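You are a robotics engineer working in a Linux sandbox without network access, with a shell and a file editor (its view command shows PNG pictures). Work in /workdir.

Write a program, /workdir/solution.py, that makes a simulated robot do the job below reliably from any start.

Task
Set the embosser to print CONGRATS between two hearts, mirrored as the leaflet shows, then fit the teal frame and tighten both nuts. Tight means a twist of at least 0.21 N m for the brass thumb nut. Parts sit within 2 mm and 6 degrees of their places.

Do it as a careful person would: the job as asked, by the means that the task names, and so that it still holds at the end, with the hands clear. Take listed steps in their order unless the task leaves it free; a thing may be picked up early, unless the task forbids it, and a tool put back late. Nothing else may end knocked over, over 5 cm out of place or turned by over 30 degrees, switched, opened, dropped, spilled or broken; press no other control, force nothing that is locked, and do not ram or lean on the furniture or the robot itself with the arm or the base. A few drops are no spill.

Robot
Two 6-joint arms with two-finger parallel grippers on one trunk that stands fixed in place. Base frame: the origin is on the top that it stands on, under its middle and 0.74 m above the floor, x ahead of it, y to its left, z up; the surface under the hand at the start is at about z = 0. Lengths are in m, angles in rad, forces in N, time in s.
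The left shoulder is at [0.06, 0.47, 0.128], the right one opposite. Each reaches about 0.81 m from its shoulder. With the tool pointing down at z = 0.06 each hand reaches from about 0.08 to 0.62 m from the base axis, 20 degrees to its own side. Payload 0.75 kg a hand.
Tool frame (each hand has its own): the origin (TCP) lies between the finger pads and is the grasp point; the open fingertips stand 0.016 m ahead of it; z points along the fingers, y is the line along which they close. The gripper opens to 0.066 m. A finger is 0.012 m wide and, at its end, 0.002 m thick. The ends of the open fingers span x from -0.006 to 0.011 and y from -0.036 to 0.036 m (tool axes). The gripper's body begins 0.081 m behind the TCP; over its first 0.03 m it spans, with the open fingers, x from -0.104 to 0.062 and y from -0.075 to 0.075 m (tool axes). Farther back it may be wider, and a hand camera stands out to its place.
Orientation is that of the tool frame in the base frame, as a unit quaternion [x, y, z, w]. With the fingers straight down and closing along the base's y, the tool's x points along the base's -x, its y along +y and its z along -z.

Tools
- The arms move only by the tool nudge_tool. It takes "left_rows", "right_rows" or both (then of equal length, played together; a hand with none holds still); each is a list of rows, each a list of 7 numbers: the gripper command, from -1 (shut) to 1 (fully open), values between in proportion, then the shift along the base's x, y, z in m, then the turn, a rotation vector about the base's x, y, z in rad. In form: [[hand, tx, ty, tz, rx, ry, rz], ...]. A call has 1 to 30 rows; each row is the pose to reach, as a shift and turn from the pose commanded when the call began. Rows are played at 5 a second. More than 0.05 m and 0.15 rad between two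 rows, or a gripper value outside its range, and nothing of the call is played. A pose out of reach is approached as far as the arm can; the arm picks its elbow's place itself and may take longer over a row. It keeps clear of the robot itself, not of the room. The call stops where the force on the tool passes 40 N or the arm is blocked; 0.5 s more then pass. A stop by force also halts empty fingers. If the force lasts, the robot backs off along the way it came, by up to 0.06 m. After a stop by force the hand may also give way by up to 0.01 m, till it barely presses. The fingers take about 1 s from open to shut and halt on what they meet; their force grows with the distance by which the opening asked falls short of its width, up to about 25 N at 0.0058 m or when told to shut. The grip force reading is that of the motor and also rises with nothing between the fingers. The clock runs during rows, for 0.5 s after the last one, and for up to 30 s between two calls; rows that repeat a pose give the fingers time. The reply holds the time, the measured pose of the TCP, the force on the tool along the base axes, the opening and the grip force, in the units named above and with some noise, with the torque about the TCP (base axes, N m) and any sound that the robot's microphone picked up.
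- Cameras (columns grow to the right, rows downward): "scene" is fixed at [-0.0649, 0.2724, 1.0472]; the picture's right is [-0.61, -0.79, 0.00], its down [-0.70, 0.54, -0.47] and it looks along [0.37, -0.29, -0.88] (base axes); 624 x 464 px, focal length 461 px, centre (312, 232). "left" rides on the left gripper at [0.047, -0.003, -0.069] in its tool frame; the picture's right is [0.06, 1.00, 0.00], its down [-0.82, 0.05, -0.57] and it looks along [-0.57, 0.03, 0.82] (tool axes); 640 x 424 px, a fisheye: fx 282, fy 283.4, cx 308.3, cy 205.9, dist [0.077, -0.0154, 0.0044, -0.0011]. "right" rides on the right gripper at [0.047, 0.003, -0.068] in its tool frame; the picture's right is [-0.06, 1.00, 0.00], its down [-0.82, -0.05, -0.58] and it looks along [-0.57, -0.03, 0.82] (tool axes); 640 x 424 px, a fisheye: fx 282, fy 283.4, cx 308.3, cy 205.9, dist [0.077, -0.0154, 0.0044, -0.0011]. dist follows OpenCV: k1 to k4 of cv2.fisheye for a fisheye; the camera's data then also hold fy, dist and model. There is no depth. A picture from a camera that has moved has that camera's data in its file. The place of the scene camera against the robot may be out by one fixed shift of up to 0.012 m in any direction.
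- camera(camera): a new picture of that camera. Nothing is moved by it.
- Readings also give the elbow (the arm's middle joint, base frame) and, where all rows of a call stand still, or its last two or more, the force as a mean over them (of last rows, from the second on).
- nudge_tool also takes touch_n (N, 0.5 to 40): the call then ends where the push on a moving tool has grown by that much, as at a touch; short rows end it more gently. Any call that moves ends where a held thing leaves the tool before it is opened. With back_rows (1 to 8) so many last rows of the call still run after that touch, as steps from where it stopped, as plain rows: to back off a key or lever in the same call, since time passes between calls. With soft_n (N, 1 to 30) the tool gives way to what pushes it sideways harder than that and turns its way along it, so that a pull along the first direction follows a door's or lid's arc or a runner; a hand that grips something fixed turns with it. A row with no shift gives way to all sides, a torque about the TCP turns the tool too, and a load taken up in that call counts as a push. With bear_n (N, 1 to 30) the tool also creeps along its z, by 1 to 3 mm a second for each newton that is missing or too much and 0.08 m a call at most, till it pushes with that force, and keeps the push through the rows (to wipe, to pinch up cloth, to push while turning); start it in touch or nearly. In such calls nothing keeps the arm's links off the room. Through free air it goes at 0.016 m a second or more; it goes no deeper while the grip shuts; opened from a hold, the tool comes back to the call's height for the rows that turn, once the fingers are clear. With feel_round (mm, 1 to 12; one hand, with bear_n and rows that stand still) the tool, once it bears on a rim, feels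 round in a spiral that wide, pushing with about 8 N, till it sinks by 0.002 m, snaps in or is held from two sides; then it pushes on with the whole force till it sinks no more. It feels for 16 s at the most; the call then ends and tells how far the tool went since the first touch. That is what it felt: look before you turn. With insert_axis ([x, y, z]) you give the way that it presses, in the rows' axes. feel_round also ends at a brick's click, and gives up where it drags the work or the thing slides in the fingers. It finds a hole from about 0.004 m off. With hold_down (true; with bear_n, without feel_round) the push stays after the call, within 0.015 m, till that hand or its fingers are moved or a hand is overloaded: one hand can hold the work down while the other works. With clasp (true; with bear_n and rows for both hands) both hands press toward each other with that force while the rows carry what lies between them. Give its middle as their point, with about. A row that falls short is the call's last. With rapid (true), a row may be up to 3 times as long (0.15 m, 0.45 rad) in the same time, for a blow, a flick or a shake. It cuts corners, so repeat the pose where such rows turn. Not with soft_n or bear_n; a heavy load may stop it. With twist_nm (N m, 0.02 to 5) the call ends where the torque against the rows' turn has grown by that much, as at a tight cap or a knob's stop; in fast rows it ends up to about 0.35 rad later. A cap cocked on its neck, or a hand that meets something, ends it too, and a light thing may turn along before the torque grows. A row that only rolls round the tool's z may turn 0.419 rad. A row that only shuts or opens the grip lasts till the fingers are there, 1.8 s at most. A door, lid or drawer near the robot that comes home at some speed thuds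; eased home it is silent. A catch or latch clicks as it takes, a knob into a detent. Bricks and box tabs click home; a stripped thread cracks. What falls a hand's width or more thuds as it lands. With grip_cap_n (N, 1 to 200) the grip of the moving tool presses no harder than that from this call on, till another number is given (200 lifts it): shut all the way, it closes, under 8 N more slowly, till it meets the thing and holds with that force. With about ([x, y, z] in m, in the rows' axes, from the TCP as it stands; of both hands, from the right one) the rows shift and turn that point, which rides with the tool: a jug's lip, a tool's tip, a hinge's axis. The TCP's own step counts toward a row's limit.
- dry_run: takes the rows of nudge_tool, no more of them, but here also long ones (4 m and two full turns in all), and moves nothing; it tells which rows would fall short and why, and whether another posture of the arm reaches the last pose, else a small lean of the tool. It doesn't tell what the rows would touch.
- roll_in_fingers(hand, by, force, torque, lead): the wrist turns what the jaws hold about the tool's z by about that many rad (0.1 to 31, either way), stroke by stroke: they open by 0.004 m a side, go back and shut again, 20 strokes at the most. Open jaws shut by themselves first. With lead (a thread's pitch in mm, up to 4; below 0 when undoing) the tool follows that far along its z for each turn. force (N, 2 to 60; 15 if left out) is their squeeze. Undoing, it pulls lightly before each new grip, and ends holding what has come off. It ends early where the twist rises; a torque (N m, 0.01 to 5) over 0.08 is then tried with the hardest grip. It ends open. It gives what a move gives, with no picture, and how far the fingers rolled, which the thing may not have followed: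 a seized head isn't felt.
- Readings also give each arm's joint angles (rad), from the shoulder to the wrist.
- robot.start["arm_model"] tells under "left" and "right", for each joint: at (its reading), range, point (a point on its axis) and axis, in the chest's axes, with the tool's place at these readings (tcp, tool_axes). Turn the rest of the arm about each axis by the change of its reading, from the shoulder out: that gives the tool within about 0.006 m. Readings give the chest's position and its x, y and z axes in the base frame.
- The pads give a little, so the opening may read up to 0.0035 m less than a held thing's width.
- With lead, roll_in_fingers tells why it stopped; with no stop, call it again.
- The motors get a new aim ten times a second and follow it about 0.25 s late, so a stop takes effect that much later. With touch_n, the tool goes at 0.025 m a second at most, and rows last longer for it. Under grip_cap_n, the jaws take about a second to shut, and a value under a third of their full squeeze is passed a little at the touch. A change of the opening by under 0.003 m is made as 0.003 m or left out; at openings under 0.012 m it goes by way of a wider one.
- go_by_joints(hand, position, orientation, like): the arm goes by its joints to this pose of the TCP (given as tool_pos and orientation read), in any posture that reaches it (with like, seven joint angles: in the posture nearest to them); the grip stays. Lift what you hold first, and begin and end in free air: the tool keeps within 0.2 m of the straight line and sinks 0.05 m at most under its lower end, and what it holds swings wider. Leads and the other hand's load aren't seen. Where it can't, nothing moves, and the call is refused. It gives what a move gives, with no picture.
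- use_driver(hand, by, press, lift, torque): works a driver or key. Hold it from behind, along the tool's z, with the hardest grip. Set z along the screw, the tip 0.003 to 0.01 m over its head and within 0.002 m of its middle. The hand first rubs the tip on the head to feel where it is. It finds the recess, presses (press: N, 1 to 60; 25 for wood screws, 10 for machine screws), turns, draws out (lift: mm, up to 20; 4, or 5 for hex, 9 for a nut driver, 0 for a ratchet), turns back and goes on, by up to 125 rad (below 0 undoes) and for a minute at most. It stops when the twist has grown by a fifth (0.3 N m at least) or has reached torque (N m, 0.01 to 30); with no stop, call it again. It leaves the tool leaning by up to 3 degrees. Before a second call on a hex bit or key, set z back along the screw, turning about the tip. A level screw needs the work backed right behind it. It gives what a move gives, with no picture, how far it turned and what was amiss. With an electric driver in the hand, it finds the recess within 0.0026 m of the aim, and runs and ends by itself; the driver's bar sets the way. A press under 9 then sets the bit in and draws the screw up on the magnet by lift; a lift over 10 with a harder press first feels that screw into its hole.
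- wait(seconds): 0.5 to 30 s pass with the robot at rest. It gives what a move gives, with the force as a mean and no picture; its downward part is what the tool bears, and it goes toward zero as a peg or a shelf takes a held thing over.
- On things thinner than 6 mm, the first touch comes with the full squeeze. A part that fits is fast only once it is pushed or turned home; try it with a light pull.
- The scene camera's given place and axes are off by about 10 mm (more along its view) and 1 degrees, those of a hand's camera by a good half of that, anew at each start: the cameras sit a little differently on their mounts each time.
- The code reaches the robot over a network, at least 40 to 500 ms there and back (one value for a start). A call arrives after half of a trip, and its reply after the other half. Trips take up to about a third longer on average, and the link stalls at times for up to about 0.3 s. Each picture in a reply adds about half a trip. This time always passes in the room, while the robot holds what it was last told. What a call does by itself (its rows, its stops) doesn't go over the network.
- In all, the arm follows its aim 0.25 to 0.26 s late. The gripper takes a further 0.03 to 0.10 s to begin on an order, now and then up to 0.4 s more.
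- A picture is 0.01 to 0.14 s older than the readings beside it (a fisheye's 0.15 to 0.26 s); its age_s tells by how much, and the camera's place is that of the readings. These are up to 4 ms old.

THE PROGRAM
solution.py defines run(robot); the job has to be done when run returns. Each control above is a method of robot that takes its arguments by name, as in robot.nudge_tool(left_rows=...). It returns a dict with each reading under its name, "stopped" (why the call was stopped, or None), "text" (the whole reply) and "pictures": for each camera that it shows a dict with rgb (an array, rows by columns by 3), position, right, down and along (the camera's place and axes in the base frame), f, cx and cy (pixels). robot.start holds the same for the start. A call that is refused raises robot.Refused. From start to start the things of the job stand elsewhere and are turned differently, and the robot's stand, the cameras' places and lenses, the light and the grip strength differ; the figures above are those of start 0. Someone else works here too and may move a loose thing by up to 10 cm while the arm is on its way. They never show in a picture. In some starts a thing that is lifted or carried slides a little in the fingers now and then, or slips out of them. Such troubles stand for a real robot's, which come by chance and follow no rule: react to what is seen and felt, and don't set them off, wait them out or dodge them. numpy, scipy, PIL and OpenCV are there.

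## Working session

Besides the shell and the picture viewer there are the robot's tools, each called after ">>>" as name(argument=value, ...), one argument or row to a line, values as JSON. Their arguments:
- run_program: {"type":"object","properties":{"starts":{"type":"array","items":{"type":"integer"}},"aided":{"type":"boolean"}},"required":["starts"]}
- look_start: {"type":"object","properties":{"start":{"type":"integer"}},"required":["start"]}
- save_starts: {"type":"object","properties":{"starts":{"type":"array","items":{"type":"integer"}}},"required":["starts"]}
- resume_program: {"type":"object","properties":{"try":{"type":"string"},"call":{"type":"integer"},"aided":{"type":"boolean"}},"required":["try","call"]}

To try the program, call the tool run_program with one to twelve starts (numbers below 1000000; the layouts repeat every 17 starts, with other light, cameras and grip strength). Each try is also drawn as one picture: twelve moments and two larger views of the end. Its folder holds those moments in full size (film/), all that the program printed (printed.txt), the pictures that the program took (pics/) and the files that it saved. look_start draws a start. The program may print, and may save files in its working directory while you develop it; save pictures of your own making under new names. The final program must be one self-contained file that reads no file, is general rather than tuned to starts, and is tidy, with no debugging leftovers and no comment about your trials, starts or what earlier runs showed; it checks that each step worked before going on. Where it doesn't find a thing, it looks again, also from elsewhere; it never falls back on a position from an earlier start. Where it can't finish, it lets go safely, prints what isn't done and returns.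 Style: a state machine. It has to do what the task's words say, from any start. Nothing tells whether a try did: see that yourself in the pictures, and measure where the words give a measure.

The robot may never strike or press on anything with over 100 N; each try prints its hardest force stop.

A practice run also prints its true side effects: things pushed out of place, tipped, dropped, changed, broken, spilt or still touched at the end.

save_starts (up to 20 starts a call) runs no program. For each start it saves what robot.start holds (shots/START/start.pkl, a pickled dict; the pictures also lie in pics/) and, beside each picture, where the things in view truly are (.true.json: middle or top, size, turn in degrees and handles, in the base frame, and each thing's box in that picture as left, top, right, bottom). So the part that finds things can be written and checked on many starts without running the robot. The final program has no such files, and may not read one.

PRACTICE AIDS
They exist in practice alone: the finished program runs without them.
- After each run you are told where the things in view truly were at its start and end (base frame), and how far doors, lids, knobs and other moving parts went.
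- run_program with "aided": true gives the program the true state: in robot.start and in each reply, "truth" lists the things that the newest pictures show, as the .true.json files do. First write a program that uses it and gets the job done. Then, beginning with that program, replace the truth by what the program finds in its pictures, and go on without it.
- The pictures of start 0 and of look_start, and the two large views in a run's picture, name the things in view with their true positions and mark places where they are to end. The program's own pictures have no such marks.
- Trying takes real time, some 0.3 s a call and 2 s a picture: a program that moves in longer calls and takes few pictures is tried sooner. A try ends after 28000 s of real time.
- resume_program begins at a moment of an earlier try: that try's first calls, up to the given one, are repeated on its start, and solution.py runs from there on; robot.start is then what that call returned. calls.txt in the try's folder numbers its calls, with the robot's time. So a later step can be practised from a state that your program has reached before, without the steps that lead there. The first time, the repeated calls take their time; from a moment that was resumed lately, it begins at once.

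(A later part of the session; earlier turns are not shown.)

```bash
cd /workdir; head -c 29000 src/i_job.py
```

```text
# ---------------------------------------------------------------- the job

State = enum.Enum("State", "FIND_RAIL SURVEY CHOOSE SEARCH APPROACH GRASP RELAY CARRY SEAT RELEASE "
                           "VERIFY RUN_DOWN TIGHTEN CHECK RECOVER FINISH DONE")

OVERVIEWS = [(0.39, -0.17, 0.36), (0.33, -0.15, 0.3), (0.33, -0.3, 0.33), (0.3, -0.05, 0.33), (0.42, -0.22, 0.3)]
LOOKOUTS = {"right": [(0.3, -0.15), (0.18, -0.08), (0.07, -0.18), (0.11, -0.29), (0.22, -0.34), (0.3, -0.52),
                      (0.38, -0.4), (0.52, -0.48), (0.55, -0.39)],
            "left": [(0.36, -0.05), (0.48, 0.1), (0.35, 0.15), (0.22, 0.1), (0.1, 0.12)]}
IN_PLACE = spread(*mm(0.6, 0.6, 0.3), 0.005, 0.005, 0.03)
SEATING_TWIST = 0.1
HARDEST_TWIST, HARD_STROKES = 0.4, 7
PROVING_TWISTS = [0.28] * 2 + [0.26] * 3 + [0.24] * 4 + [0.22] * 6      # N m; 0.21 is tight
MOST_MISHAPS, MOST_LOOKS = 25, 50


class Job:
    """The state machine: each state is a method that gives the next state."""

    def __init__(self, robot):
        self.robot, self.scene = robot, Scene(robot)
        self.right, self.left = self.scene.arms
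        self.steps = list_steps()
        self.state = State.FIND_RAIL
        self.step = self.part = self.grip = self.origin = None
        self.arm = self.right
        self.lean = np.eye(4)               # of the tool on a nut that is at the end of its reach
        self.parked = set()
        self.surveyed = self.row_checked = False
        self.looks = 0                      # taken in the present search
        self.shunned = []                   # poses of the tool at which a grip has failed
        self.mishaps = 0
        self.trouble = None

    def run(self):
        while self.state is not State.DONE:
            try:
                self.state = getattr(self, self.state.name.lower())()
            except (Interrupted, self.robot.Refused) as reason:
                print(f"{self.state.name}: {reason}")
                self.state = State.DONE if self.state is State.FINISH else State.RECOVER

    def give_up(self, trouble):
        self.trouble = trouble
        return State.FINISH

    # -- moving about

    def room(self, arm=None):
        return Room(self.scene, arm or self.arm)

    def holding(self):
        return self.part is not None and self.part.carrier is self.arm

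    def travel(self, arm, q):
        if q is None:
            raise Interrupted(f"the {arm.side} arm cannot reach")
        self.parked.discard(arm)
        arm.follow(self.room(arm).route(q, arm.opening))

    def rise(self, arm, height=HOVER):
        arm.follow([list(np.linspace(arm.q, self.room(arm).lifted(arm.q, height), 4)[1:])], 0.06, touching=True)

    def park(self, arm):
        if arm not in self.parked:
            self.travel(arm, arm.solve(flat(0.3, arm.shoulder[1], 0, 0.27) @ DOWN))
            self.parked.add(arm)

    def take_turn(self, arm):
        """Gives the table to one arm."""
        self.park(self.left if arm is self.right else self.right)
        self.arm = arm

    def look_from_afar(self, arm, target, distance, yaws=(0,)):
        q = self.room(arm).vantage(np.array([*target[:2], 0]), distance, yaws)
        if q is None:
            return None
        self.travel(arm, q)
        view = self.scene.observe(arm)
        if self.scene.rail and not self.scene.leaflet:
            self.scene.find_leaflet(view)
        return view

    # -- finding things

    def find_rail(self):
        """Finds the rail, the frame and the leaflet: at first, and again if one of them has been moved."""
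        scene, found = self.scene, set()
        self.mishaps += 1
        if self.mishaps > MOST_MISHAPS:
            return self.give_up("the rail or the frame was lost from sight too often")
        if not self.holding():
            self.take_turn(self.right)
        for x, y, distance in OVERVIEWS:
            view = self.look_from_afar(self.arm, (x, y), distance)
            if view is None:
                continue
            if scene.frame and scene.frame.carrier or scene.frame in view.seen or scene.find_frame(view):
                found.add("frame")
            if scene.rail in view.seen or "frame" in found and scene.find_rail(view):
                found.add("rail")
            if len(found) == 2 and not scene.leaflet:
                scene.find_leaflet(view)
            if len(found) == 2 and scene.leaflet:
                return State.CHOOSE if self.surveyed else State.SURVEY
        return self.give_up("the rail, the frame or the leaflet was not found")

    def survey(self):
        for arm in self.scene.arms:
            self.take_turn(arm)
            if arm is self.left:
                self.scene.doubt_heading(self.right)
            for target in LOOKOUTS[arm.side]:
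                view = self.look_from_afar(arm, target, 0.27)
                if view:
                    self.scene.track(view, self.scene.leaflet)
                    self.scene.find_clutter(view)
        self.surveyed = True
        return State.CHOOSE

    def missing(self):
        """The kinds of the parts that are still to be fitted, and are not known to stand anywhere."""
        wanted = collections.Counter(step.kind for step in self.steps if not step.part and step.kind != "frame")
        return list(wanted - collections.Counter(part.kind for part in self.scene.loose()))

    def search(self):
        """Looks for missing parts from one more place; in time, from closer up and from other sides."""
        self.looks += 1
        if self.looks > MOST_LOOKS:
            return self.give_up("not found: " + ", ".join(map(name_of, self.missing())))
        target = self.scene.likeliest_hiding_place()
        distance = 0.2 if self.looks < 20 else 0.16
        yaws = np.roll([0, -1.2, 1.2], self.looks // 6)
        for arm in (self.left, self.right) if target[1] > 0.03 else (self.right, self.left):
            if Room(self.scene, arm, alone=True).vantage(target * (1, 1, 0), distance, yaws) is not None:
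                self.take_turn(arm)
                self.look_from_afar(arm, target, distance, yaws)
                break
        return State.CHOOSE

    # -- fetching

    def choose(self):
        scene = self.scene
        if self.holding():
            return State.CARRY if self.grip.direct else State.RELAY
        if scene.frame is None:
            return State.FIND_RAIL
        step = next((step for step in self.steps if not step.done), None)
        if step is None or step.kind == "frame" and not self.row_checked:
            return State.CHECK
        if step is not self.step:
            self.step, self.shunned = step, []
        if step.tries > 12:
            return self.give_up(f"{step.name} could not be fitted")
        if step.part:
            self.part = step.part
            return State.RUN_DOWN if step.verified else State.VERIFY
        if self.missing():
            return State.SEARCH
        self.looks = 0
        parts = [scene.frame] if step.kind == "frame" else [part for part in scene.loose() if part.kind == step.kind]
        for part, home in itertools.product(parts, step.homes if step.may_be_home else ()):
            miss = np.abs(gap(scene.rail.pose() @ home, part.pose()))
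            if np.all(miss < [3 * MM, 3 * MM, step.rest + 3 * MM, 0.1, 0.1, 0.27]):
                self.part, step.part, step.home, step.may_be_home = part, part, home, False
                part.put(self.place(step.rest / 2), IN_PLACE + spread(0, 0, step.rest / 2, 0, 0, 0), scene.rail)
                return State.VERIFY
        home = apply(scene.rail.pose(), step.homes[0][:3, 3])
        plans = [(plan_grip(scene, step, part.pose(), [part], shun=self.shunned), part) for part in parts]
        plans = [(grip.cost + 3 * np.linalg.norm(part.position() - home), grip, part) for grip, part in plans if grip]
        if not plans:
            print(f"the part for {step.name} cannot be gripped where it seems to be")
            step.tries += 4
            for part in parts:
                scene.forget(part)
            return State.CHOOSE
        _, self.grip, self.part = min(plans, key=lambda plan: plan[0])
        return State.APPROACH

    def approach(self):
        """Hovers over the part, and makes sure that it is still there."""
        grip, part = self.grip, self.part
        self.take_turn(grip.arm)
        self.step.tries += 0.5
        self.shunned.append(grip.arm.tool_at(grip.q))
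        expected = part.position()
        grip.arm.set_opening(grip.opening)
        self.travel(grip.arm, self.room().lifted(grip.q, HOVER))
        view = self.scene.observe(grip.arm)
        if part not in view.seen:
            self.scene.forget(part)
            return State.CHOOSE
        q = grip.arm.solve(part.pose() @ grip.hold, grip.q, roll_slack=0.13)
        if part.kind != self.step.kind or np.linalg.norm(part.position() - expected) > 0.015 or q is None or \
                np.abs(q - grip.q).max() > 0.15 or \
                Room(self.scene, grip.arm, [part]).clearance([grip.arm.tool_at(q)], grip.opening) < 0:
            self.shunned.pop()
            return State.CHOOSE
        grip.q = q
        return State.GRASP

    def grasp(self):
        arm, part, step = self.arm, self.part, self.step
        step.tries += 0.5
        goal = arm.tool_at(self.grip.q)
        arm.follow([list(np.linspace(arm.q, self.room().lifted(self.grip.q, 0.02), 3)[1:]), [self.grip.q]], 0.05)
        if np.linalg.norm(gap(arm.pose(), goal)[:3]) > 1.2 * MM:
            arm.settle(goal, 1.2 * MM)
        arm.set_opening(0)
        if abs(arm.opening - JAWS.get(step.kind, TILE_JAWS).width + 1.5 * MM) > 3.5 * MM:
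            raise Interrupted(f"the fingers did not close on the part for {step.name}")
        self.shunned.pop()
        self.origin, step.may_be_home = part.pose(), True
        # the pads centre the part between them and square it up
        local = inv(arm.pose()) @ part.pose()
        square = inv(self.grip.hold)
        pitch = rotvec(local[:3, :3] @ square[:3, :3].T)[1]
        local = pose(rot(Y_AXIS * pitch) @ square[:3, :3], local[:3, 3] * (1, 0, 1))
        sides = adjoint(inv(pose(local[:3, :3])))
        part.put(arm.pose() @ local, sides @ spread(*mm(1, 0.4, 1), 0.008, 0.015, 0.008) @ sides.T, arm)
        self.rise(arm)
        return State.CHOOSE

    def relay(self):
        """Sets the part down where it can be gripped in the way that fitting it needs."""
        arm, part = self.arm, self.part
        spot = plan_relay(self.scene, self.step, arm, part)
        if spot is None:
            return self.give_up(f"there is no free place to set down the part for {self.step.name}")
        self.bring_over(spot, 2 * HOVER)
        self.scene.observe(arm)
        if self.room().distances(apply(spot, [5 * MM * UP]))[0] < 0.025:
            self.step.tries += 0.5
            return State.RELAY
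        self.set_down(spot)
        return State.CHOOSE

    def bring_over(self, spot, height=HOVER):
        q = self.arm.solve(spot @ inv(self.part.local), roll_slack=0.2)
        self.travel(self.arm, q if q is None else self.room().lifted(q, height))

    def set_down(self, spot):
        arm, part = self.arm, self.part
        arm.glide(shift(z=5 * MM) @ spot @ inv(part.local))
        if part.position()[2] > spot[2, 3] + 12 * MM:
            raise Interrupted("something is in the way")
        arm.glide(shift(z=-1 * MM) @ spot @ inv(part.local), 0.02, touching=True)
        T = part.pose()
        arm.set_opening(JAWS.get(self.step.kind, TILE_JAWS).openings[1])
        part.put(flat(*T[:2, 3], yaw_of(T)), on_table(2 * MM, 0.05))
        self.rise(arm)

    # -- fitting

    def place(self, height):
        """The pose of the part at some height over its home."""
        return self.scene.rail.pose() @ shift(z=height) @ self.step.home

    def height(self):
        """How high the part's highest key point is over its home."""
        points = np.c_[self.step.key_points, np.zeros(len(self.step.key_points))]
        return apply(inv(self.place(0)) @ self.part.pose(), points)[:, 2].max()

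    def carry(self):
        arm, part, step, scene = self.arm, self.part, self.step, self.scene
        finish = best_home(scene, step, arm, inv(part.local))
        if finish is None:
            self.grip.direct = False
            return State.RELAY
        step.home = finish[1]
        self.bring_over(self.place(step.mouth + 4 * MM), 0.026)
        step.tries += 0.5
        return State.SEAT if self.sees_rail() else State.FIND_RAIL

    def sees_rail(self):
        return any(self.scene.rail in (thing, thing.carrier) for thing in self.scene.observe(self.arm).seen)

    def line_up(self, offset):
        """Trims the wrist until the shoulder alone would take the part into the mouth."""
        arm, step = self.arm, self.step
        for slack in np.linspace(1, 1.5, 12) * step.slack:
            goal = self.place(step.mouth) @ shift(*offset)
            if step.kind == "nut":
                goal[:3, :3] = self.part.pose()[:3, :3]
            turns, (x, y, _, yaw) = arm.fine_step(self.part.pose(), goal)
            points = step.key_points @ goal[:2, :2].T
            misses = ((x, y) + yaw * points[:, ::-1] * (-1, 1)) @ goal[:2, :2]
            if np.abs(misses).max() < slack:
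                return True
            if np.abs(turns[arm.WRIST]).max() > 0.03:
                return False
            arm.turn_joints(turns, arm.WRIST)
        return False

    def sink_to(self, height):
        """Moves the part up or down by the shoulder alone, which keeps it in line."""
        arm = self.arm
        lever = (adjoint(shift(*-self.part.position())) @ arm.chain(arm.q)[1])[2, 1]
        arm.turn_joints(np.eye(6)[1] * (height - self.height()) / lever, arm.SHOULDER)

    def seat(self):
        arm, part, step, scene = self.arm, self.part, self.step, self.scene
        for attempt in range(10):
            arm.glide(self.place(step.mouth + 4 * MM) @ inv(part.local), 0.04)
            if not self.sees_rail():
                return State.FIND_RAIL
            offset = 0.25 * MM * max(attempt - 1, 0) ** 0.7 * np.array([math.cos(2.4 * attempt), math.sin(2.4 * attempt)])
            if self.height() < step.mouth + 1 * MM or not self.line_up(offset):
                continue
            for beyond in (1.3 * MM, 2.8 * MM):
                self.sink_to(step.mouth - step.catch - beyond)
                if step.kind in ("frame", "nut"):
                    scene.observe(arm)
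                if self.height() < step.mouth - step.catch:
                    return State.RELEASE
            scene.rail.doubt(on_table(0.5 * MM, 0.004))
            self.sink_to(step.mouth + 4 * MM)
        self.grip.direct = False
        self.rise(arm)
        return State.RELAY

    def release(self):
        """Lowers the engaged part all the way, and lets go."""
        arm, part, step, scene = self.arm, self.part, self.step, self.scene
        if self.height() > step.rest + 8 * MM:
            arm.glide(self.place(step.rest + 1 * MM) @ inv(part.local), 0.015, touching=True)
        self.sink_to(step.rest)
        arm.set_opening(JAWS.get(step.kind, TILE_JAWS).openings[1])
        scene.rail.doubt(on_table(0.5 * MM, 0.004))
        part.put(self.place(step.rest), IN_PLACE, scene.rail)
        step.part = part
        self.rise(arm)
        return State.VERIFY

    def sight(self, part):
        """Whether a part on the rail shows: from here, or else from two other places."""
        for yaws in (None, (0, 0.6, -0.6), (1.2, -1.2, 0.6)):
            view = self.look_from_afar(self.arm, part.position(), 0.15, yaws) if yaws else self.scene.observe(self.arm)
            if view and part is not self.scene.frame and not (part in view.seen and view.attempts[part].share > 0.8):
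                self.scene.track(view, part, 0.0, [(np.eye(4), anyhow(2 * MM, 0.08))])
            if view and part in view.seen:
                return True
        return False

    def verify(self):
        """Looks whether the part is home (a nut: on its stud), and if so counts it as fitted."""
        part, step, scene = self.part, self.step, self.scene
        sighted = self.sight(part)
        if not sighted and not self.sees_rail():
            return State.FIND_RAIL
        if not sighted or not step.is_home(part, step.rest):
            self.take_back(step)
            return State.CHOOSE
        step.verified, step.done = True, step.kind != "nut"
        if part is scene.frame:
            scene.pin_frame(step.home)
        return State.CHOOSE

    def take_back(self, step):
        """The step's part is not in its place."""
        self.scene.forget(step.part)
        step.part, step.verified, step.done = None, False, False

    # -- tightening

    def see_nut(self):
        """Measures the nut on its stud, and the rail, which a stroke may have nudged."""
        self.scene.rail.doubt(on_table(0.5 * MM, 0.003))
        self.part.doubt(spread(0, 0, 0.7 * MM, 0, 0, 0))
        if self.part not in self.scene.observe(self.arm).seen:
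            self.step.verified = False
            raise Interrupted("the nut does not show on its stud")

    def centre_on_nut(self, offset=0.0):
        """Brings the fingers round the nut; tells whether they are well placed."""
        arm = self.arm
        for attempt in range(5):
            goal = on_nut(self.part, self.lean, yaw_of(arm.pose() @ DOWN)) @ shift(-offset)
            miss = np.max(np.abs(gap(arm.pose(), goal))[:5] / [1.2 * MM, 1.2 * MM, 1.3 * MM, 0.035, 0.035])
            if miss < 1 + 0.15 * attempt or attempt == 4:
                return miss < 2
            arm.glide(goal)

    def stroke(self, turn, pace, squeeze, twist):
        """Grips the nut, turns it, lets go and turns back; tells whether the nut resisted with that twist."""
        arm, start = self.arm, self.arm.q
        resisted = arm.screw(turn, pace, THREAD_PITCH, squeeze, twist)
        if abs(arm.opening - JAWS["nut"].width) > 6 * MM:
            raise Interrupted("the nut is not between the fingers")
        if not resisted:
            self.part.local = self.part.local @ shift(z=-np.clip(self.height(), 0, turn / (2 * math.pi) * THREAD_PITCH))
        arm.set_opening(TURNING_OPENING)
        arm.roll((start - arm.q) @ arm.roll_way)
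        self.see_nut()
        return resisted

    def run_down(self):
        """Spins the nut down its stud, stroke by stroke, until it meets the frame."""
        part, step = self.part, self.step
        step.tries += 1
        for angle, arm in itertools.product(range(11), sorted(self.scene.arms, key=lambda arm: arm is not self.arm)):
            self.lean = leaning(part.position() - arm.shoulder, angle * DEG)
            if plan := plan_strokes(self.scene, arm, part, self.lean):
                break
        else:
            return self.give_up(f"there is no room to turn {step.name}")
        start, span = plan
        self.take_turn(arm)
        arm.set_opening(TURNING_OPENING)
        self.travel(arm, self.room().lifted(start, 0.025))
        self.see_nut()
        resisted = False
        for _ in range(math.ceil(1.7 * step.rest / THREAD_PITCH * 2 * math.pi / span)):
            self.centre_on_nut()
            if self.height() > 1.2 * THREAD_PITCH and not resisted:
                resisted = self.stroke(span, 0.4, 10, SEATING_TWIST)
            elif resisted := self.stroke(min(span, 2.2), 0.1, FULL_SQUEEZE, SEATING_TWIST):
                return State.TIGHTEN
        self.rise(arm)
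        return State.CHOOSE

    def tighten(self):
        """Twists as hard as the pads hold, in short strokes, until the wrist has felt well over the twist asked for."""
        for count, twist in enumerate([HARDEST_TWIST] * HARD_STROKES + PROVING_TWISTS):
            centred = self.centre_on_nut(2 * MM)
            resisted = self.stroke(0.6, 0.03, FULL_SQUEEZE, twist)
            if resisted and centred and count >= HARD_STROKES and self.height() < 2 * MM:
                print(f"{self.step.name} holds a twist of {twist} N m")
                self.step.done = True
                break
        self.step.tries += 2
        self.rise(self.arm)
        return State.CHOOSE

    def check(self):
        """Looks along the rail, before the frame covers the tiles and at the end."""
        scene, placed, seen = self.scene, [step for step in self.steps if step.done], set()
        self.take_turn(self.right)
        for x in (0.06, -0.06):
            view = self.look_from_afar(self.arm, apply(scene.rail.pose(), x * X_AXIS), 0.16)
            if view and scene.rail not in view.seen:
                return State.FIND_RAIL
            seen |= view.seen if view else set()
        amiss = [step for step in placed if not ((step.part in seen or self.sight(step.part)) and step.is_home(step.part))]
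        if len(placed) == len(self.steps):
            names = ", ".join(step.name for step in amiss)
            return self.give_up(f"not seen in its place at the end: {names}") if amiss else State.FINISH
        for step in amiss:
            self.take_back(step)
        self.row_checked = not amiss
        return State.CHOOSE

    # -- when things go wrong

    def recover(self):
        """After a stop: notes whether the part is still in the fingers, gets the hand into free air, and looks."""
        arm, part = self.arm, self.part
        self.mishaps += 1
        if self.mishaps > MOST_MISHAPS:
            return self.give_up("too many moves were stopped")
        if self.holding():
            arm.set_opening(0)
            if arm.opening < JAWS.get(part.kind, TILE_JAWS).width - 6 * MM:
                self.scene.forget(part)
        if not self.holding():
            arm.set_opening(max(arm.opening, self.grip.opening if self.grip else FULL_OPENING))
        if arm.pose()[2, 3] < 0.09:
            self.rise(arm)
        if not self.surveyed:
            return State.FIND_RAIL
        if self.step:
            self.step.tries += 0.5
        self.scene.observe(arm)
        return State.CHOOSE

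    def finish(self):
        """Says what is not done, puts back what a hand still holds, and takes the hands away."""
        for step in self.steps:
            if not step.done:
                print(f"not done: {step.name}")
        print(self.trouble or "the job is done")
        if self.holding():
            self.bring_over(self.origin)
            self.set_down(self.origin)
        for arm in self.scene.arms:
            self.park(arm)
        return State.DONE
```

```bash
cd /workdir; cat src/f_scene.py
```

```text
# ---------------------------------------------------------------- finding things

TABLE = np.array([[0.0, -0.7], [0.68, 0.32]])       # the part of the top that is searched
CELLS = np.stack(np.meshgrid(*[np.arange(*ends, 0.02) for ends in TABLE.T], [0.02], indexing="ij"), -1)[:, :, 0]
SLIDE = spread(*mm(0.5, 0.2, 2), 0.004, 0.008, 0.004)       # how a thing may move between the fingers
NUDGE = on_table(2 * MM, 0.01)                              # and on the table
# the larger moves that are tried where a thing fits badly: each a step from its believed pose, and a doubt
SLIPS = [(np.eye(4), 4 * SLIDE + anyhow(1.5 * MM, 0.06))]
SHOVES = [(shift(x), on_table(3 * MM, 0.02)) for x in mm(0, -7, 7, -14, 14, -21, 21)]


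def closeness(point, radius):
    return np.exp(-0.5 * np.sum((CELLS - point)[..., :2] ** 2, -1) / radius ** 2)


def corners(box):
    B, lo, hi = box
    return apply(B, list(itertools.product(*zip(lo, hi))))


class View:
    """A picture of a hand camera, with that hand's fingers masked out."""

    def __init__(self, arm, rgb):
        self.arm, self.photo = arm, Photo(rgb, arm.lens)
        self.hulls = [apply(arm.pose(), hull) for hull in finger_hulls(arm.opening)]
        self.photo.clear &= ~self.silhouette(self.hulls, 2)
        self.seen, self.attempts = set(), {}

    def eye(self):
        return self.arm.camera.position()

    def pixels(self, points):
        return self.arm.lens.project(apply(inv(self.arm.camera.pose()), points))

    def silhouette(self, hulls, margin):
        mask = np.zeros(self.arm.lens.shape, np.uint8)
        for hull in hulls:
            dense = np.linspace(hull[:, None], hull[None], 8).reshape(-1, 3)
            cv2.fillConvexPoly(mask, cv2.convexHull(np.round(self.pixels(dense)).astype(np.int32)), 1)
        return cv2.dilate(mask, np.ones((2 * margin + 1,) * 2, np.uint8)) > 0

    def sharpness(self, points):
        """Pixels to the millimetre on a level surface, along its foreshortened way."""
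        way = self.eye() - points
        return self.arm.lens.f[0] * MM * way[..., 2] / np.sum(way ** 2, -1)

    def on_level(self, rays, z):
        rays = rays @ self.arm.camera.pose()[:3, :3].T
        eye = self.eye()
        return eye + rays * ((z - eye[2]) / np.minimum(rays[..., 2:], -0.05))

    def blobs(self, channel, threshold, skip=None, share=0.45):
        """For each patch of colour: the rays of its core, and whether all of it is in sight."""
        value = cv2.GaussianBlur(self.photo.channels[channel], (0, 0), 0.8)
        clear = self.photo.clear if skip is None else self.photo.clear & ~skip
        inner = cv2.erode(clear.astype(np.uint8), np.ones((3, 3), np.uint8), borderValue=0) > 0
        count, labels, stats, _ = cv2.connectedComponentsWithStats(((value > threshold) & clear).astype(np.uint8))
        for label in np.flatnonzero(stats[1:, 4] > 25) + 1:
            u, v, w, h = stats[label, :4]
            window = np.s_[v:v + h, u:u + w]
            core = labels[window] == label
            core &= value[window] > share * np.percentile(value[window][core], 90)
            yield self.arm.lens.grid[window][core], bool(inner[window][core].all())

    def sweep(self, outline, low, high, yaws, cell):
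        """The poses on the table, between two corners, at which the outline best agrees with the picture."""
        rows = outline.rows[outline.rows[:, 6:8].any(1)]
        pad = math.ceil(np.linalg.norm(rows[:, :2], axis=1).max() / cell) + 1
        nx, ny = np.ceil(np.subtract(high, low) / cell).astype(int)
        grid = (np.moveaxis(np.mgrid[-pad:nx + pad, -pad:ny + pad, :1], 0, -1)[:, :, 0]) * cell + np.r_[low, 0]
        heights, slopes = rows[:, 2].round(2), {}
        for z in np.unique(heights):
            uv = self.pixels(grid + z * UP)
            slope = np.array(np.gradient(cv2.GaussianBlur(self.photo.sample("light", uv), (0, 0), 0.7)))
            slopes[z] = slope / (np.hypot(*slope) + 0.03) * self.photo.shows(uv)
        found = []
        for yaw in yaws:
            R, score = rot(UP * yaw), np.zeros((nx, ny), np.float32)
            for row, z in zip(rows, heights):
                i, j = np.round((R @ row[:3])[:2] / cell).astype(int) + pad
                rising, part = unit((R @ row[6:9])[:2]), slopes[z][:, i:i + nx, j:j + ny]
                score += rising[0] * part[0] + rising[1] * part[1]
            i, j = np.unravel_index(score.argmax(), score.shape)
            found.append((score[i, j], flat(low[0] + i * cell, low[1] + j * cell, yaw)))
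        return [T for _, T in sorted(found, key=lambda entry: -entry[0])]


def extent(points):
    """Middle, short side, long side and the long side's direction of the rectangle round some points."""
    middle, sides, angle = cv2.minAreaRect((points[:, :2] / MM).astype(np.float32))
    return mm(*middle), min(sides) * MM, max(sides) * MM, (angle + 90 * (sides[1] > sides[0])) * DEG


def across_the_table(T):
    """The same pose of a symmetric bar, with its x axis to the robot's right."""
    return T if T[1, 0] < 0 else T @ flat(0, 0, math.pi)


class Scene:
    """The things on the table, as the hand cameras have seen them."""

    YAWS = np.arange(48) * 7.5 * DEG

    def __init__(self, robot):
        self.belief = Belief()
        self.arms = [Arm(robot, side, self.belief) for side in ("right", "left")]
        self.glyphs = {letter: Glyph(letter) for letter in STROKES}
        self.templates = np.array([[standard(glyph.drawn(1.15 * Glyph.PATCH @ rot(UP * yaw) + glyph.middle))
                                    for yaw in self.YAWS] for glyph in self.glyphs.values()])
        self.nut_outline = nut_outline()
        self.rail = self.frame = self.leaflet = None
        self.parts = []                     # tiles and nuts
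        self.clutter = []                   # boxes round other things that may stand tall
        self.unseen = np.ones(CELLS.shape[:2])      # for each cell of the table: how likely it hides a part
        for arm in self.arms:
            self.measure_mount(arm, robot.start["pictures"][arm.side]["rgb"])

    def things(self):
        return [thing for thing in (self.rail, self.frame, self.leaflet, *self.parts) if thing]

    def loose(self):
        return [part for part in self.parts if part.carrier is None]

    def forget(self, thing):
        """The thing is not where it was believed to be, but it will not be far."""
        if thing is self.frame:
            self.frame = None
        elif thing in self.parts:
            self.parts.remove(thing)
            self.unseen += 10 * closeness(thing.position(), 0.07)
        thing.put(thing.pose(), np.eye(6))

    def likeliest_hiding_place(self):
        """The middle of the stretch of table that most needs a look."""
        score = cv2.GaussianBlur(self.unseen, (0, 0), 2.2, borderType=cv2.BORDER_CONSTANT)
        target = CELLS.reshape(-1, 3)[score.argmax()]
        self.unseen *= 1 - 0.6 * closeness(target, 0.05)
        return target

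    def pin_frame(self, home):
        """On its studs the frame has next to no play, and the countersinks of its holes show."""
        self.frame.put(self.rail.pose() @ home, spread(*mm(0.3, 0.3, 0.1), 0.001, 0.0005, 0.002), self.rail)
        self.frame.outline = frame_outline(4.5 * MM)

    def doubt_heading(self, arm):
        """One arm alone cannot tell an error of its first joint from a turn of all things about that joint."""
        way, twist = np.eye(len(self.belief.cov))[arm.slot.start], arm.sensitivity()[:, arm.slot.start]
        for thing in self.things():
            way[thing.slot] = adjoint(inv(thing.pose())) @ twist
        self.belief.cov += (1.3 * DEG) ** 2 * np.outer(way, way)

    # -- following known things

    def measure_mount(self, arm, rgb):
        fingers = Thing(self.belief, "fingers", finger_outline(arm.opening), np.eye(4), anyhow(0.2 * MM, 0.002), arm)
        T, H = self.belief.expect(fingers, arm.camera)
        fit = fit_outline(Photo(rgb, arm.lens), fingers.outline, T, H @ self.belief.cov @ H.T, starts=500)
        if fit and fit.share > 0.5:
            self.belief.absorb(fingers, arm.camera, fit)

    def riders(self, view, carrier):
        """The things that ride on the carrier and are large enough in the picture to be measured."""
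        return [thing for thing in self.things()
                if thing.carrier is carrier and (thing is self.frame or view.sharpness(thing.position()) > 1)]

    def blockers(self, view, thing, T, riders):
        """The boxes of other things that may hide the thing at T, in its axes."""
        if thing.carrier is view.arm:
            return []
        near = [other for other in self.things() if other not in (thing, self.rail, *riders) and
                (other not in self.parts or thing not in self.parts or np.linalg.norm(other.position() - T[:3, 3]) < 0.12)]
        return moved_boxes([box for other in near for box in other.boxes()], inv(T))

    def fit(self, view, thing, leap=np.eye(4), extra=0.0, starts=80, riders=()):
        T, H = self.belief.expect(thing, view.arm.camera)
        cov = 2 * H @ self.belief.cov @ H.T + anyhow(0.15 * MM, 0.001) + extra
        outline = thing.outline
        for rider in riders:
            outline = outline.joined(rider.outline, rider.local)
        blockers = self.blockers(view, thing, thing.pose() @ leap, riders)
        return fit_outline(view.photo, outline, T @ leap, cov, blockers, starts=starts)

    def track(self, view, thing, stray=0.0, leaps=(), share=0.55, count=30, riders=()):
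        """Measures a thing near where it is believed to be: it may have strayed a little, or made one of the leaps.
        Together with its riders it is measured only roughly, but no single edge can mislead."""
        fit = self.fit(view, thing, extra=stray, riders=riders)
        if fit and (fit.share < 0.8 or fit.share_of(ACROSS, 1.0) < 0.5):
            to_beat = fit.count + 4
            for leap, cov in leaps:
                other = self.fit(view, thing, leap, cov, riders=riders)
                if other and other.count > to_beat and other.share > fit.share + 0.03:
                    fit, stray, to_beat = other, cov, other.count
        view.attempts[thing] = fit
        if not fit or fit.share < share or fit.count < count:
            return
        T, H = self.belief.expect(thing, view.arm.camera)
        surprise = pose_to_step(inv(T) @ fit.T)
        if np.any(stray) and surprise @ np.linalg.solve(H @ self.belief.cov @ H.T + anyhow(0.15 * MM, 0.003), surprise) > 25:
            thing.doubt(stray + np.outer(surprise, surprise))
        self.belief.absorb(thing, view.arm.camera, fit, 4 if riders else 1)
        view.seen.add(thing)

    def observe(self, arm):
        """Takes a picture and brings everything that it shows up to date."""
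        view = View(arm, arm.snap())
        riders = self.riders(view, self.rail) if self.rail else []
        if riders:
            self.track(view, self.rail, NUDGE, SHOVES, riders=riders)
        for thing in self.things():
            if thing.carrier in self.arms:
                thing.doubt(SLIDE / 40)
                self.track(view, thing, SLIDE, SLIPS, share=0.62)
            elif thing in riders and thing is not self.frame:
                thing.doubt(on_table(0.05 * MM, 0.002))
                self.track(view, thing, on_table(0.5 * MM, 0.02), share=0.62, count=20)
            elif thing in riders or riders and thing is self.rail:
                self.track(view, thing)
            elif thing in (self.rail, self.frame):
                self.track(view, thing, NUDGE, SHOVES)
        if self.rail:
            self.find_parts(view)
        return view

    def _best_of(self, view, thing, guesses, share, count):
        """Puts the thing at the guess (a pose and a doubt) that fits best, if any fits well."""
        before, riders, fits = thing.pose(), self.riders(view, thing), []
        for guess, cov in guesses:
            thing.put(guess, cov)
            fits.append((self.fit(view, thing, starts=300, riders=riders), guess, cov))
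        fits = [entry for entry in fits if entry[0] and entry[0].share > share and entry[0].count > count]
        if not fits:
            thing.put(before, on_table(0.01, 0.05))
            return False
        enough = 0.97 * max(fit.count * fit.share for fit, _, _ in fits)
        fit, guess, cov = next(entry for entry in fits if entry[0].count * entry[0].share >= enough)
        thing.put(guess, 4 * cov)
        self.belief.absorb(thing, view.arm.camera, fit, 4 if riders else 1)
        self.track(view, thing)
        return True

    # -- finding the large things

    @staticmethod
    def _teal_bars(view, z):
        """The poses that the frame may have, if it lies at this height."""
        for rays, whole in view.blobs("teal", 0.3):
            middle, width, length, yaw = extent(view.on_level(rays, z + FRAME_HEIGHT))
            if 0.03 < width < 0.085 and 0.22 < length < 0.42:
                slack = 0 if whole else max(0.32 - length, 0) / 2
                yield from (across_the_table(flat(*middle, yaw, z) @ shift(x)) for x in {-slack, 0, slack})

    def find_frame(self, view):
        """At first the frame lies on the table. If it is lost later, it may lie on other things, and tilted."""
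        frame = self.frame or Thing(self.belief, "frame", frame_outline(), np.eye(4), np.eye(6))
        level, tilted = on_table(0.02, 0.06), spread(0.02, 0.02, 0.01, 0.12, 0.06, 0.06)
        ways = [(0, level), (RAIL_TOP, level), (RAIL_TOP, tilted), (STUD_TOP, tilted)][:4 if self.rail else 1]
        if self._best_of(view, frame, [(T, cov) for z, cov in ways for T in self._teal_bars(view, z)], 0.65, 80):
            self.frame = frame
            return True
        return False

    def find_rail(self, view):
        rail = self.rail or Thing(self.belief, "rail", rail_outline(), np.eye(4), np.eye(6))
        if self.frame.carrier is rail:
            guesses = [(T @ shift(z=-RAIL_TOP), on_table(0.02, 0.06)) for T in self._teal_bars(view, RAIL_TOP)]
        else:
            best = view.sweep(rail.outline, (0.1, -0.5), (0.58, 0.2), np.arange(-120, -59, 2) * DEG, 2 * MM)[0]
            guesses = [(best @ shift(k * POCKET_PITCH), on_table(3 * MM, 0.02)) for k in (-1, 0, 1)]
        if self._best_of(view, rail, guesses, 0.65, 100):
            self.rail = rail
            return True
        return False

    def find_leaflet(self, view):
        leaflet = self.leaflet or Thing(self.belief, "leaflet", leaflet_outline(), np.eye(4), np.eye(6))
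        behind = max(self.rail.position()[0], self.frame.position()[0]) + 0.025
        best = view.sweep(leaflet.outline, (behind, -0.45), (behind + 0.15, 0.15), np.arange(-102, -77, 2) * DEG, 4 * MM)
        if self._best_of(view, leaflet, [(best[0], spread(*mm(8, 4, 1), 0.03, 0.002, 0.02))], 0.6, 45):
            self.leaflet = leaflet

    # -- finding tiles and nuts

    def _try_pose(self, view, outline, T, turn_sigma):
        """Fits a part that stands at about T; gives the fit and the pose that it finds."""
        camera = view.arm.camera.pose()
        reach = np.linalg.norm(T[:3, 3] - camera[:3, 3])
        cov = spread(*np.array([0.008, 0.008, 0.005]) * (reach + 0.08), 0.006, 0.006, turn_sigma)
        near = [box for thing in self.parts if 0.015 < np.linalg.norm(thing.position() - T[:3, 3]) < 0.07
                for box in thing.boxes()]
        fit = fit_outline(view.photo, outline, inv(camera) @ T, cov, moved_boxes(near, inv(T)), starts=12)
        return fit, fit and camera @ fit.T

    def _read_tile(self, view, points, z):
        middle = points.mean(0)
        scores = self.templates @ standard(view.photo.sample("red", view.pixels(middle + 1.15 * Glyph.PATCH)))
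        best = None
        for index in np.argsort(-scores.max(1))[:3]:
            if scores[index].max() < max(0.55, scores.max() - 0.1):
                break
            glyph = list(self.glyphs.values())[index]
            guess = flat(*middle[:2], self.YAWS[scores[index].argmax()], z) @ shift(*-glyph.middle)
            fit, T = self._try_pose(view, glyph.outline, guess, 0.12)
            if fit and glyph.letter == "O":
                fit, T = max((self._try_pose(view, glyph.outline, guess @ flat(0, 0, turn * DEG), 0.15)
                              for turn in range(0, 180, 22)), key=lambda entry: entry[0].count if entry[0] else 0)
            if fit and fit.share_of(BODY) > 0.3:
                likeness = glyph.likeness(view.photo, fit.T)
                if likeness > 0.75 and (best is None or likeness > best[0]):
                    best = likeness, glyph.letter, glyph.outline, fit, T
        return best

    def _read_nut(self, view, points, z):
        middle = extent(points)[0]
        fit, T = self._try_pose(view, self.nut_outline, flat(*middle, 0, z), 0.001)
        if not fit or fit.share_of(BODY) < 0.6:
            return None
        angles = np.arange(12) * 30 * DEG
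        rings = mm(1.5, 8)[:, None, None] * np.stack([np.cos(angles), np.sin(angles), 0 * angles], 1) + NUT_HEIGHT * UP
        uv = view.arm.lens.project(apply(fit.T, rings))
        bore, face = np.median(view.photo.sample("brass", uv) + view.photo.sample("light", uv), 1)
        return (fit.share, "nut", self.nut_outline, fit, T) if face - bore > 0.15 else None

    def _supports(self, view, ray, height):
        """The heights at which a part that is seen along this ray may stand."""
        heights = [0.0]
        for thing, top, half in ((self.rail, RAIL_TOP, mm(165, 32)), (self.frame, FRAME_HEIGHT, mm(163, 26))):
            if thing and thing.carrier not in self.arms:
                z = thing.position()[2] + top
                if np.all(np.abs(apply(inv(thing.pose()), view.on_level(ray, z + height))[:2]) < half):
                    heights += [z, POCKET_FLOOR] if thing is self.rail else [z, z + NUT_REST] if thing.carrier else [z]
        return heights

    def _in_plain_sight(self, view, points, but=None):
        boxes = [box for thing in self.things() if thing is not but for box in thing.boxes()] + self.clutter
        return view.photo.shows(view.pixels(points)) & ~hidden(points, view.eye(), boxes, 2 * MM)

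    def find_parts(self, view):
        """Updates the loose tiles and nuts from a picture: new ones, moved ones and ones that have gone."""
        skip = view.silhouette([corners(box) for thing in self.things() if thing.carrier or thing is self.leaflet
                                for box in thing.boxes() if thing is not self.frame or thing.carrier is view.arm], 2)
        missed = self.loose()
        for channel, threshold, height, (least, most), read in (("red", 0.16, 25.3 * MM, mm(7, 26), self._read_tile),
                                                               ("yellow or glare", 0.42, 12 * MM, mm(20, 48), self._read_nut)):
            for rays, whole in view.blobs(channel, threshold, skip):
                sightings = []
                for z in self._supports(view, rays.mean(0), height):
                    points = view.on_level(rays, z + height)
                    _, width, length, _ = extent(points)
                    sharpness = view.sharpness(points.mean(0))
                    if whole and least < width and length < most and sharpness > 0.6:
                        sightings.append(read(view, points, z))
                sightings = [sighting for sighting in sightings if sighting]
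                if sightings:
                    part = self._note(view, *max(sightings, key=lambda entry: entry[0] + entry[3].share))
                    missed = [other for other in missed if other is not part]
        for part in missed:
            box = part.pose(), mm(-14, -14, 18), mm(14, 14, 27)
            if view.sharpness(part.position()) > max(0.8, 0.7 * part.quality) and \
                    self._in_plain_sight(view, corners(box), part).all():
                patch = view.silhouette([corners(box)], 0)
                if part.kind != "nut" or np.sum(view.photo.channels["yellow"][patch] > 0.42) < 20:
                    self.forget(part)
        cells = CELLS.reshape(-1, 3)
        shown = np.all([self._in_plain_sight(view, cells + offset) for offset in
                        mm((17, 0, 8), (-17, 0, 8), (0, 17, 8), (0, -17, 8))], 0) & (view.sharpness(cells) > 0.7)
        self.unseen *= np.where(shown, 0.15, 1).reshape(self.unseen.shape)

    def _note(self, view, score, kind, outline, fit, T):
        quality = score * view.sharpness(T[:3, 3])
        known = [part for part in self.loose() if np.linalg.norm((part.position() - T[:3, 3])[:2]) < 0.014]
        part = known[0] if known else Thing(self.belief, kind, outline, T, np.eye(6))
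        if not known:
            self.parts.append(part)
        period = 1e-3 if kind == "nut" else math.pi if kind in SAME_UPSIDE_DOWN else 2 * math.pi
        turn = round(yaw_of(inv(T) @ part.pose()) / period) * period
        fit, T = fit.turned(turn), T @ flat(0, 0, turn)
        step = pose_to_step(inv(part.pose()) @ T)
        same = known and part.kind == kind and abs(step[5]) < 0.25
        if same and np.linalg.norm(step[:3]) < 2 * MM + 2 * MM / min(quality, part.quality):
            part.doubt(on_table(0.3 * MM, 0.02))
        elif quality > min(0.85 * part.quality, 1.2) or same:
            part.kind, part.outline, part.quality = kind, outline, 0.0
            z = T[2, 3] if T[2, 3] > 5 * MM else 0.0
            part.put(flat(*T[:2, 3], yaw_of(T), z), on_table(0.01, 0.2) + spread(0, 0, z / 10, 0, 0, 0))
        else:
            return part
        view.seen.add(part)
        part.quality = max(part.quality, quality)
        self.belief.absorb(part, view.arm.camera, fit)
        return part

    # -- finding a part that has fallen over

    def _refit(self, view, outline, T, turn_sigma, shift_sigma):
        camera = view.arm.camera.pose()
        ray = unit(T[:3, :3].T @ (camera[:3, 3] - T[:3, 3]))
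        cov = anyhow(shift_sigma, turn_sigma) + (3 * MM) ** 2 * np.outer(*[np.r_[ray, 0, 0, 0]] * 2)
        about = adjoint(shift(z=11 * MM))
        boxes = [box for thing in self.things() if np.linalg.norm(thing.position() - T[:3, 3]) < 0.07 and thing in self.parts
                 for box in thing.boxes()]
        fit = fit_outline(view.photo, outline, inv(camera) @ T, about @ cov @ about.T, moved_boxes(boxes, inv(T)), starts=16)
        return (fit.count * fit.share ** 2, camera @ fit.T, fit) if fit else (0, T, None)

    def odd_spots(self, view, kind):
        known = view.silhouette([corners(box) for thing in self.things() if thing in (*self.parts, self.leaflet) for box in thing.boxes()] +
                                [corners(box) for box in self.clutter], 3) | view.silhouette(view.hulls, 6)
        channels = view.photo.channels
        light = channels["light"]
        around = cv2.resize(cv2.medianBlur((light[::8, ::8] * 60 + 100).astype(np.uint8), 15), light.shape[::-1]) / 60 - 100 / 60
        shiny = view.silhouette([corners(box) for box in moved_boxes(SOLID["rail"], self.rail.pose())], 2)
        channels["cream"] = (channels["yellow"] + 0.5 * np.maximum(light - around, 0) * ~shiny).astype(np.float32)
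        for rays, _ in view.blobs(*(("yellow or glare", 0.42) if kind == "nut" else ("cream", 0.08)), known, 0):
            for z in self._supports(view, rays.mean(0), 11 * MM):
                middle, width, length, _ = extent(view.on_level(rays, z + 11 * MM))
                spot = np.r_[middle, z + 11 * MM]
                if width > 14 * MM and length < 50 * MM and view.sharpness(spot) > 0.9:
                    yield spot

    def find_clutter(self, view):
        skip = view.silhouette([corners(box) for box in self.leaflet.boxes()], 4) if self.leaflet else None
        for rays, _ in view.blobs("yellow", 0.33, skip):
            points = view.on_level(rays, 0.03)
            points = points[(view.eye()[2] - 0.03 > 0.65 * np.linalg.norm(points - view.eye(), axis=1)) &
                            np.all((points[:, :2] > TABLE[0]) & (points[:, :2] < TABLE[1]), 1)]
            if len(points) > 50:
                middle, width, length, yaw = extent(points)
                if width > 0.04 and length > 0.06:
                    self.clutter.append((flat(*middle, yaw), np.array([-length / 2, -width / 2, 0]),
                                         np.array([length / 2, width / 2, 0.115])))
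```

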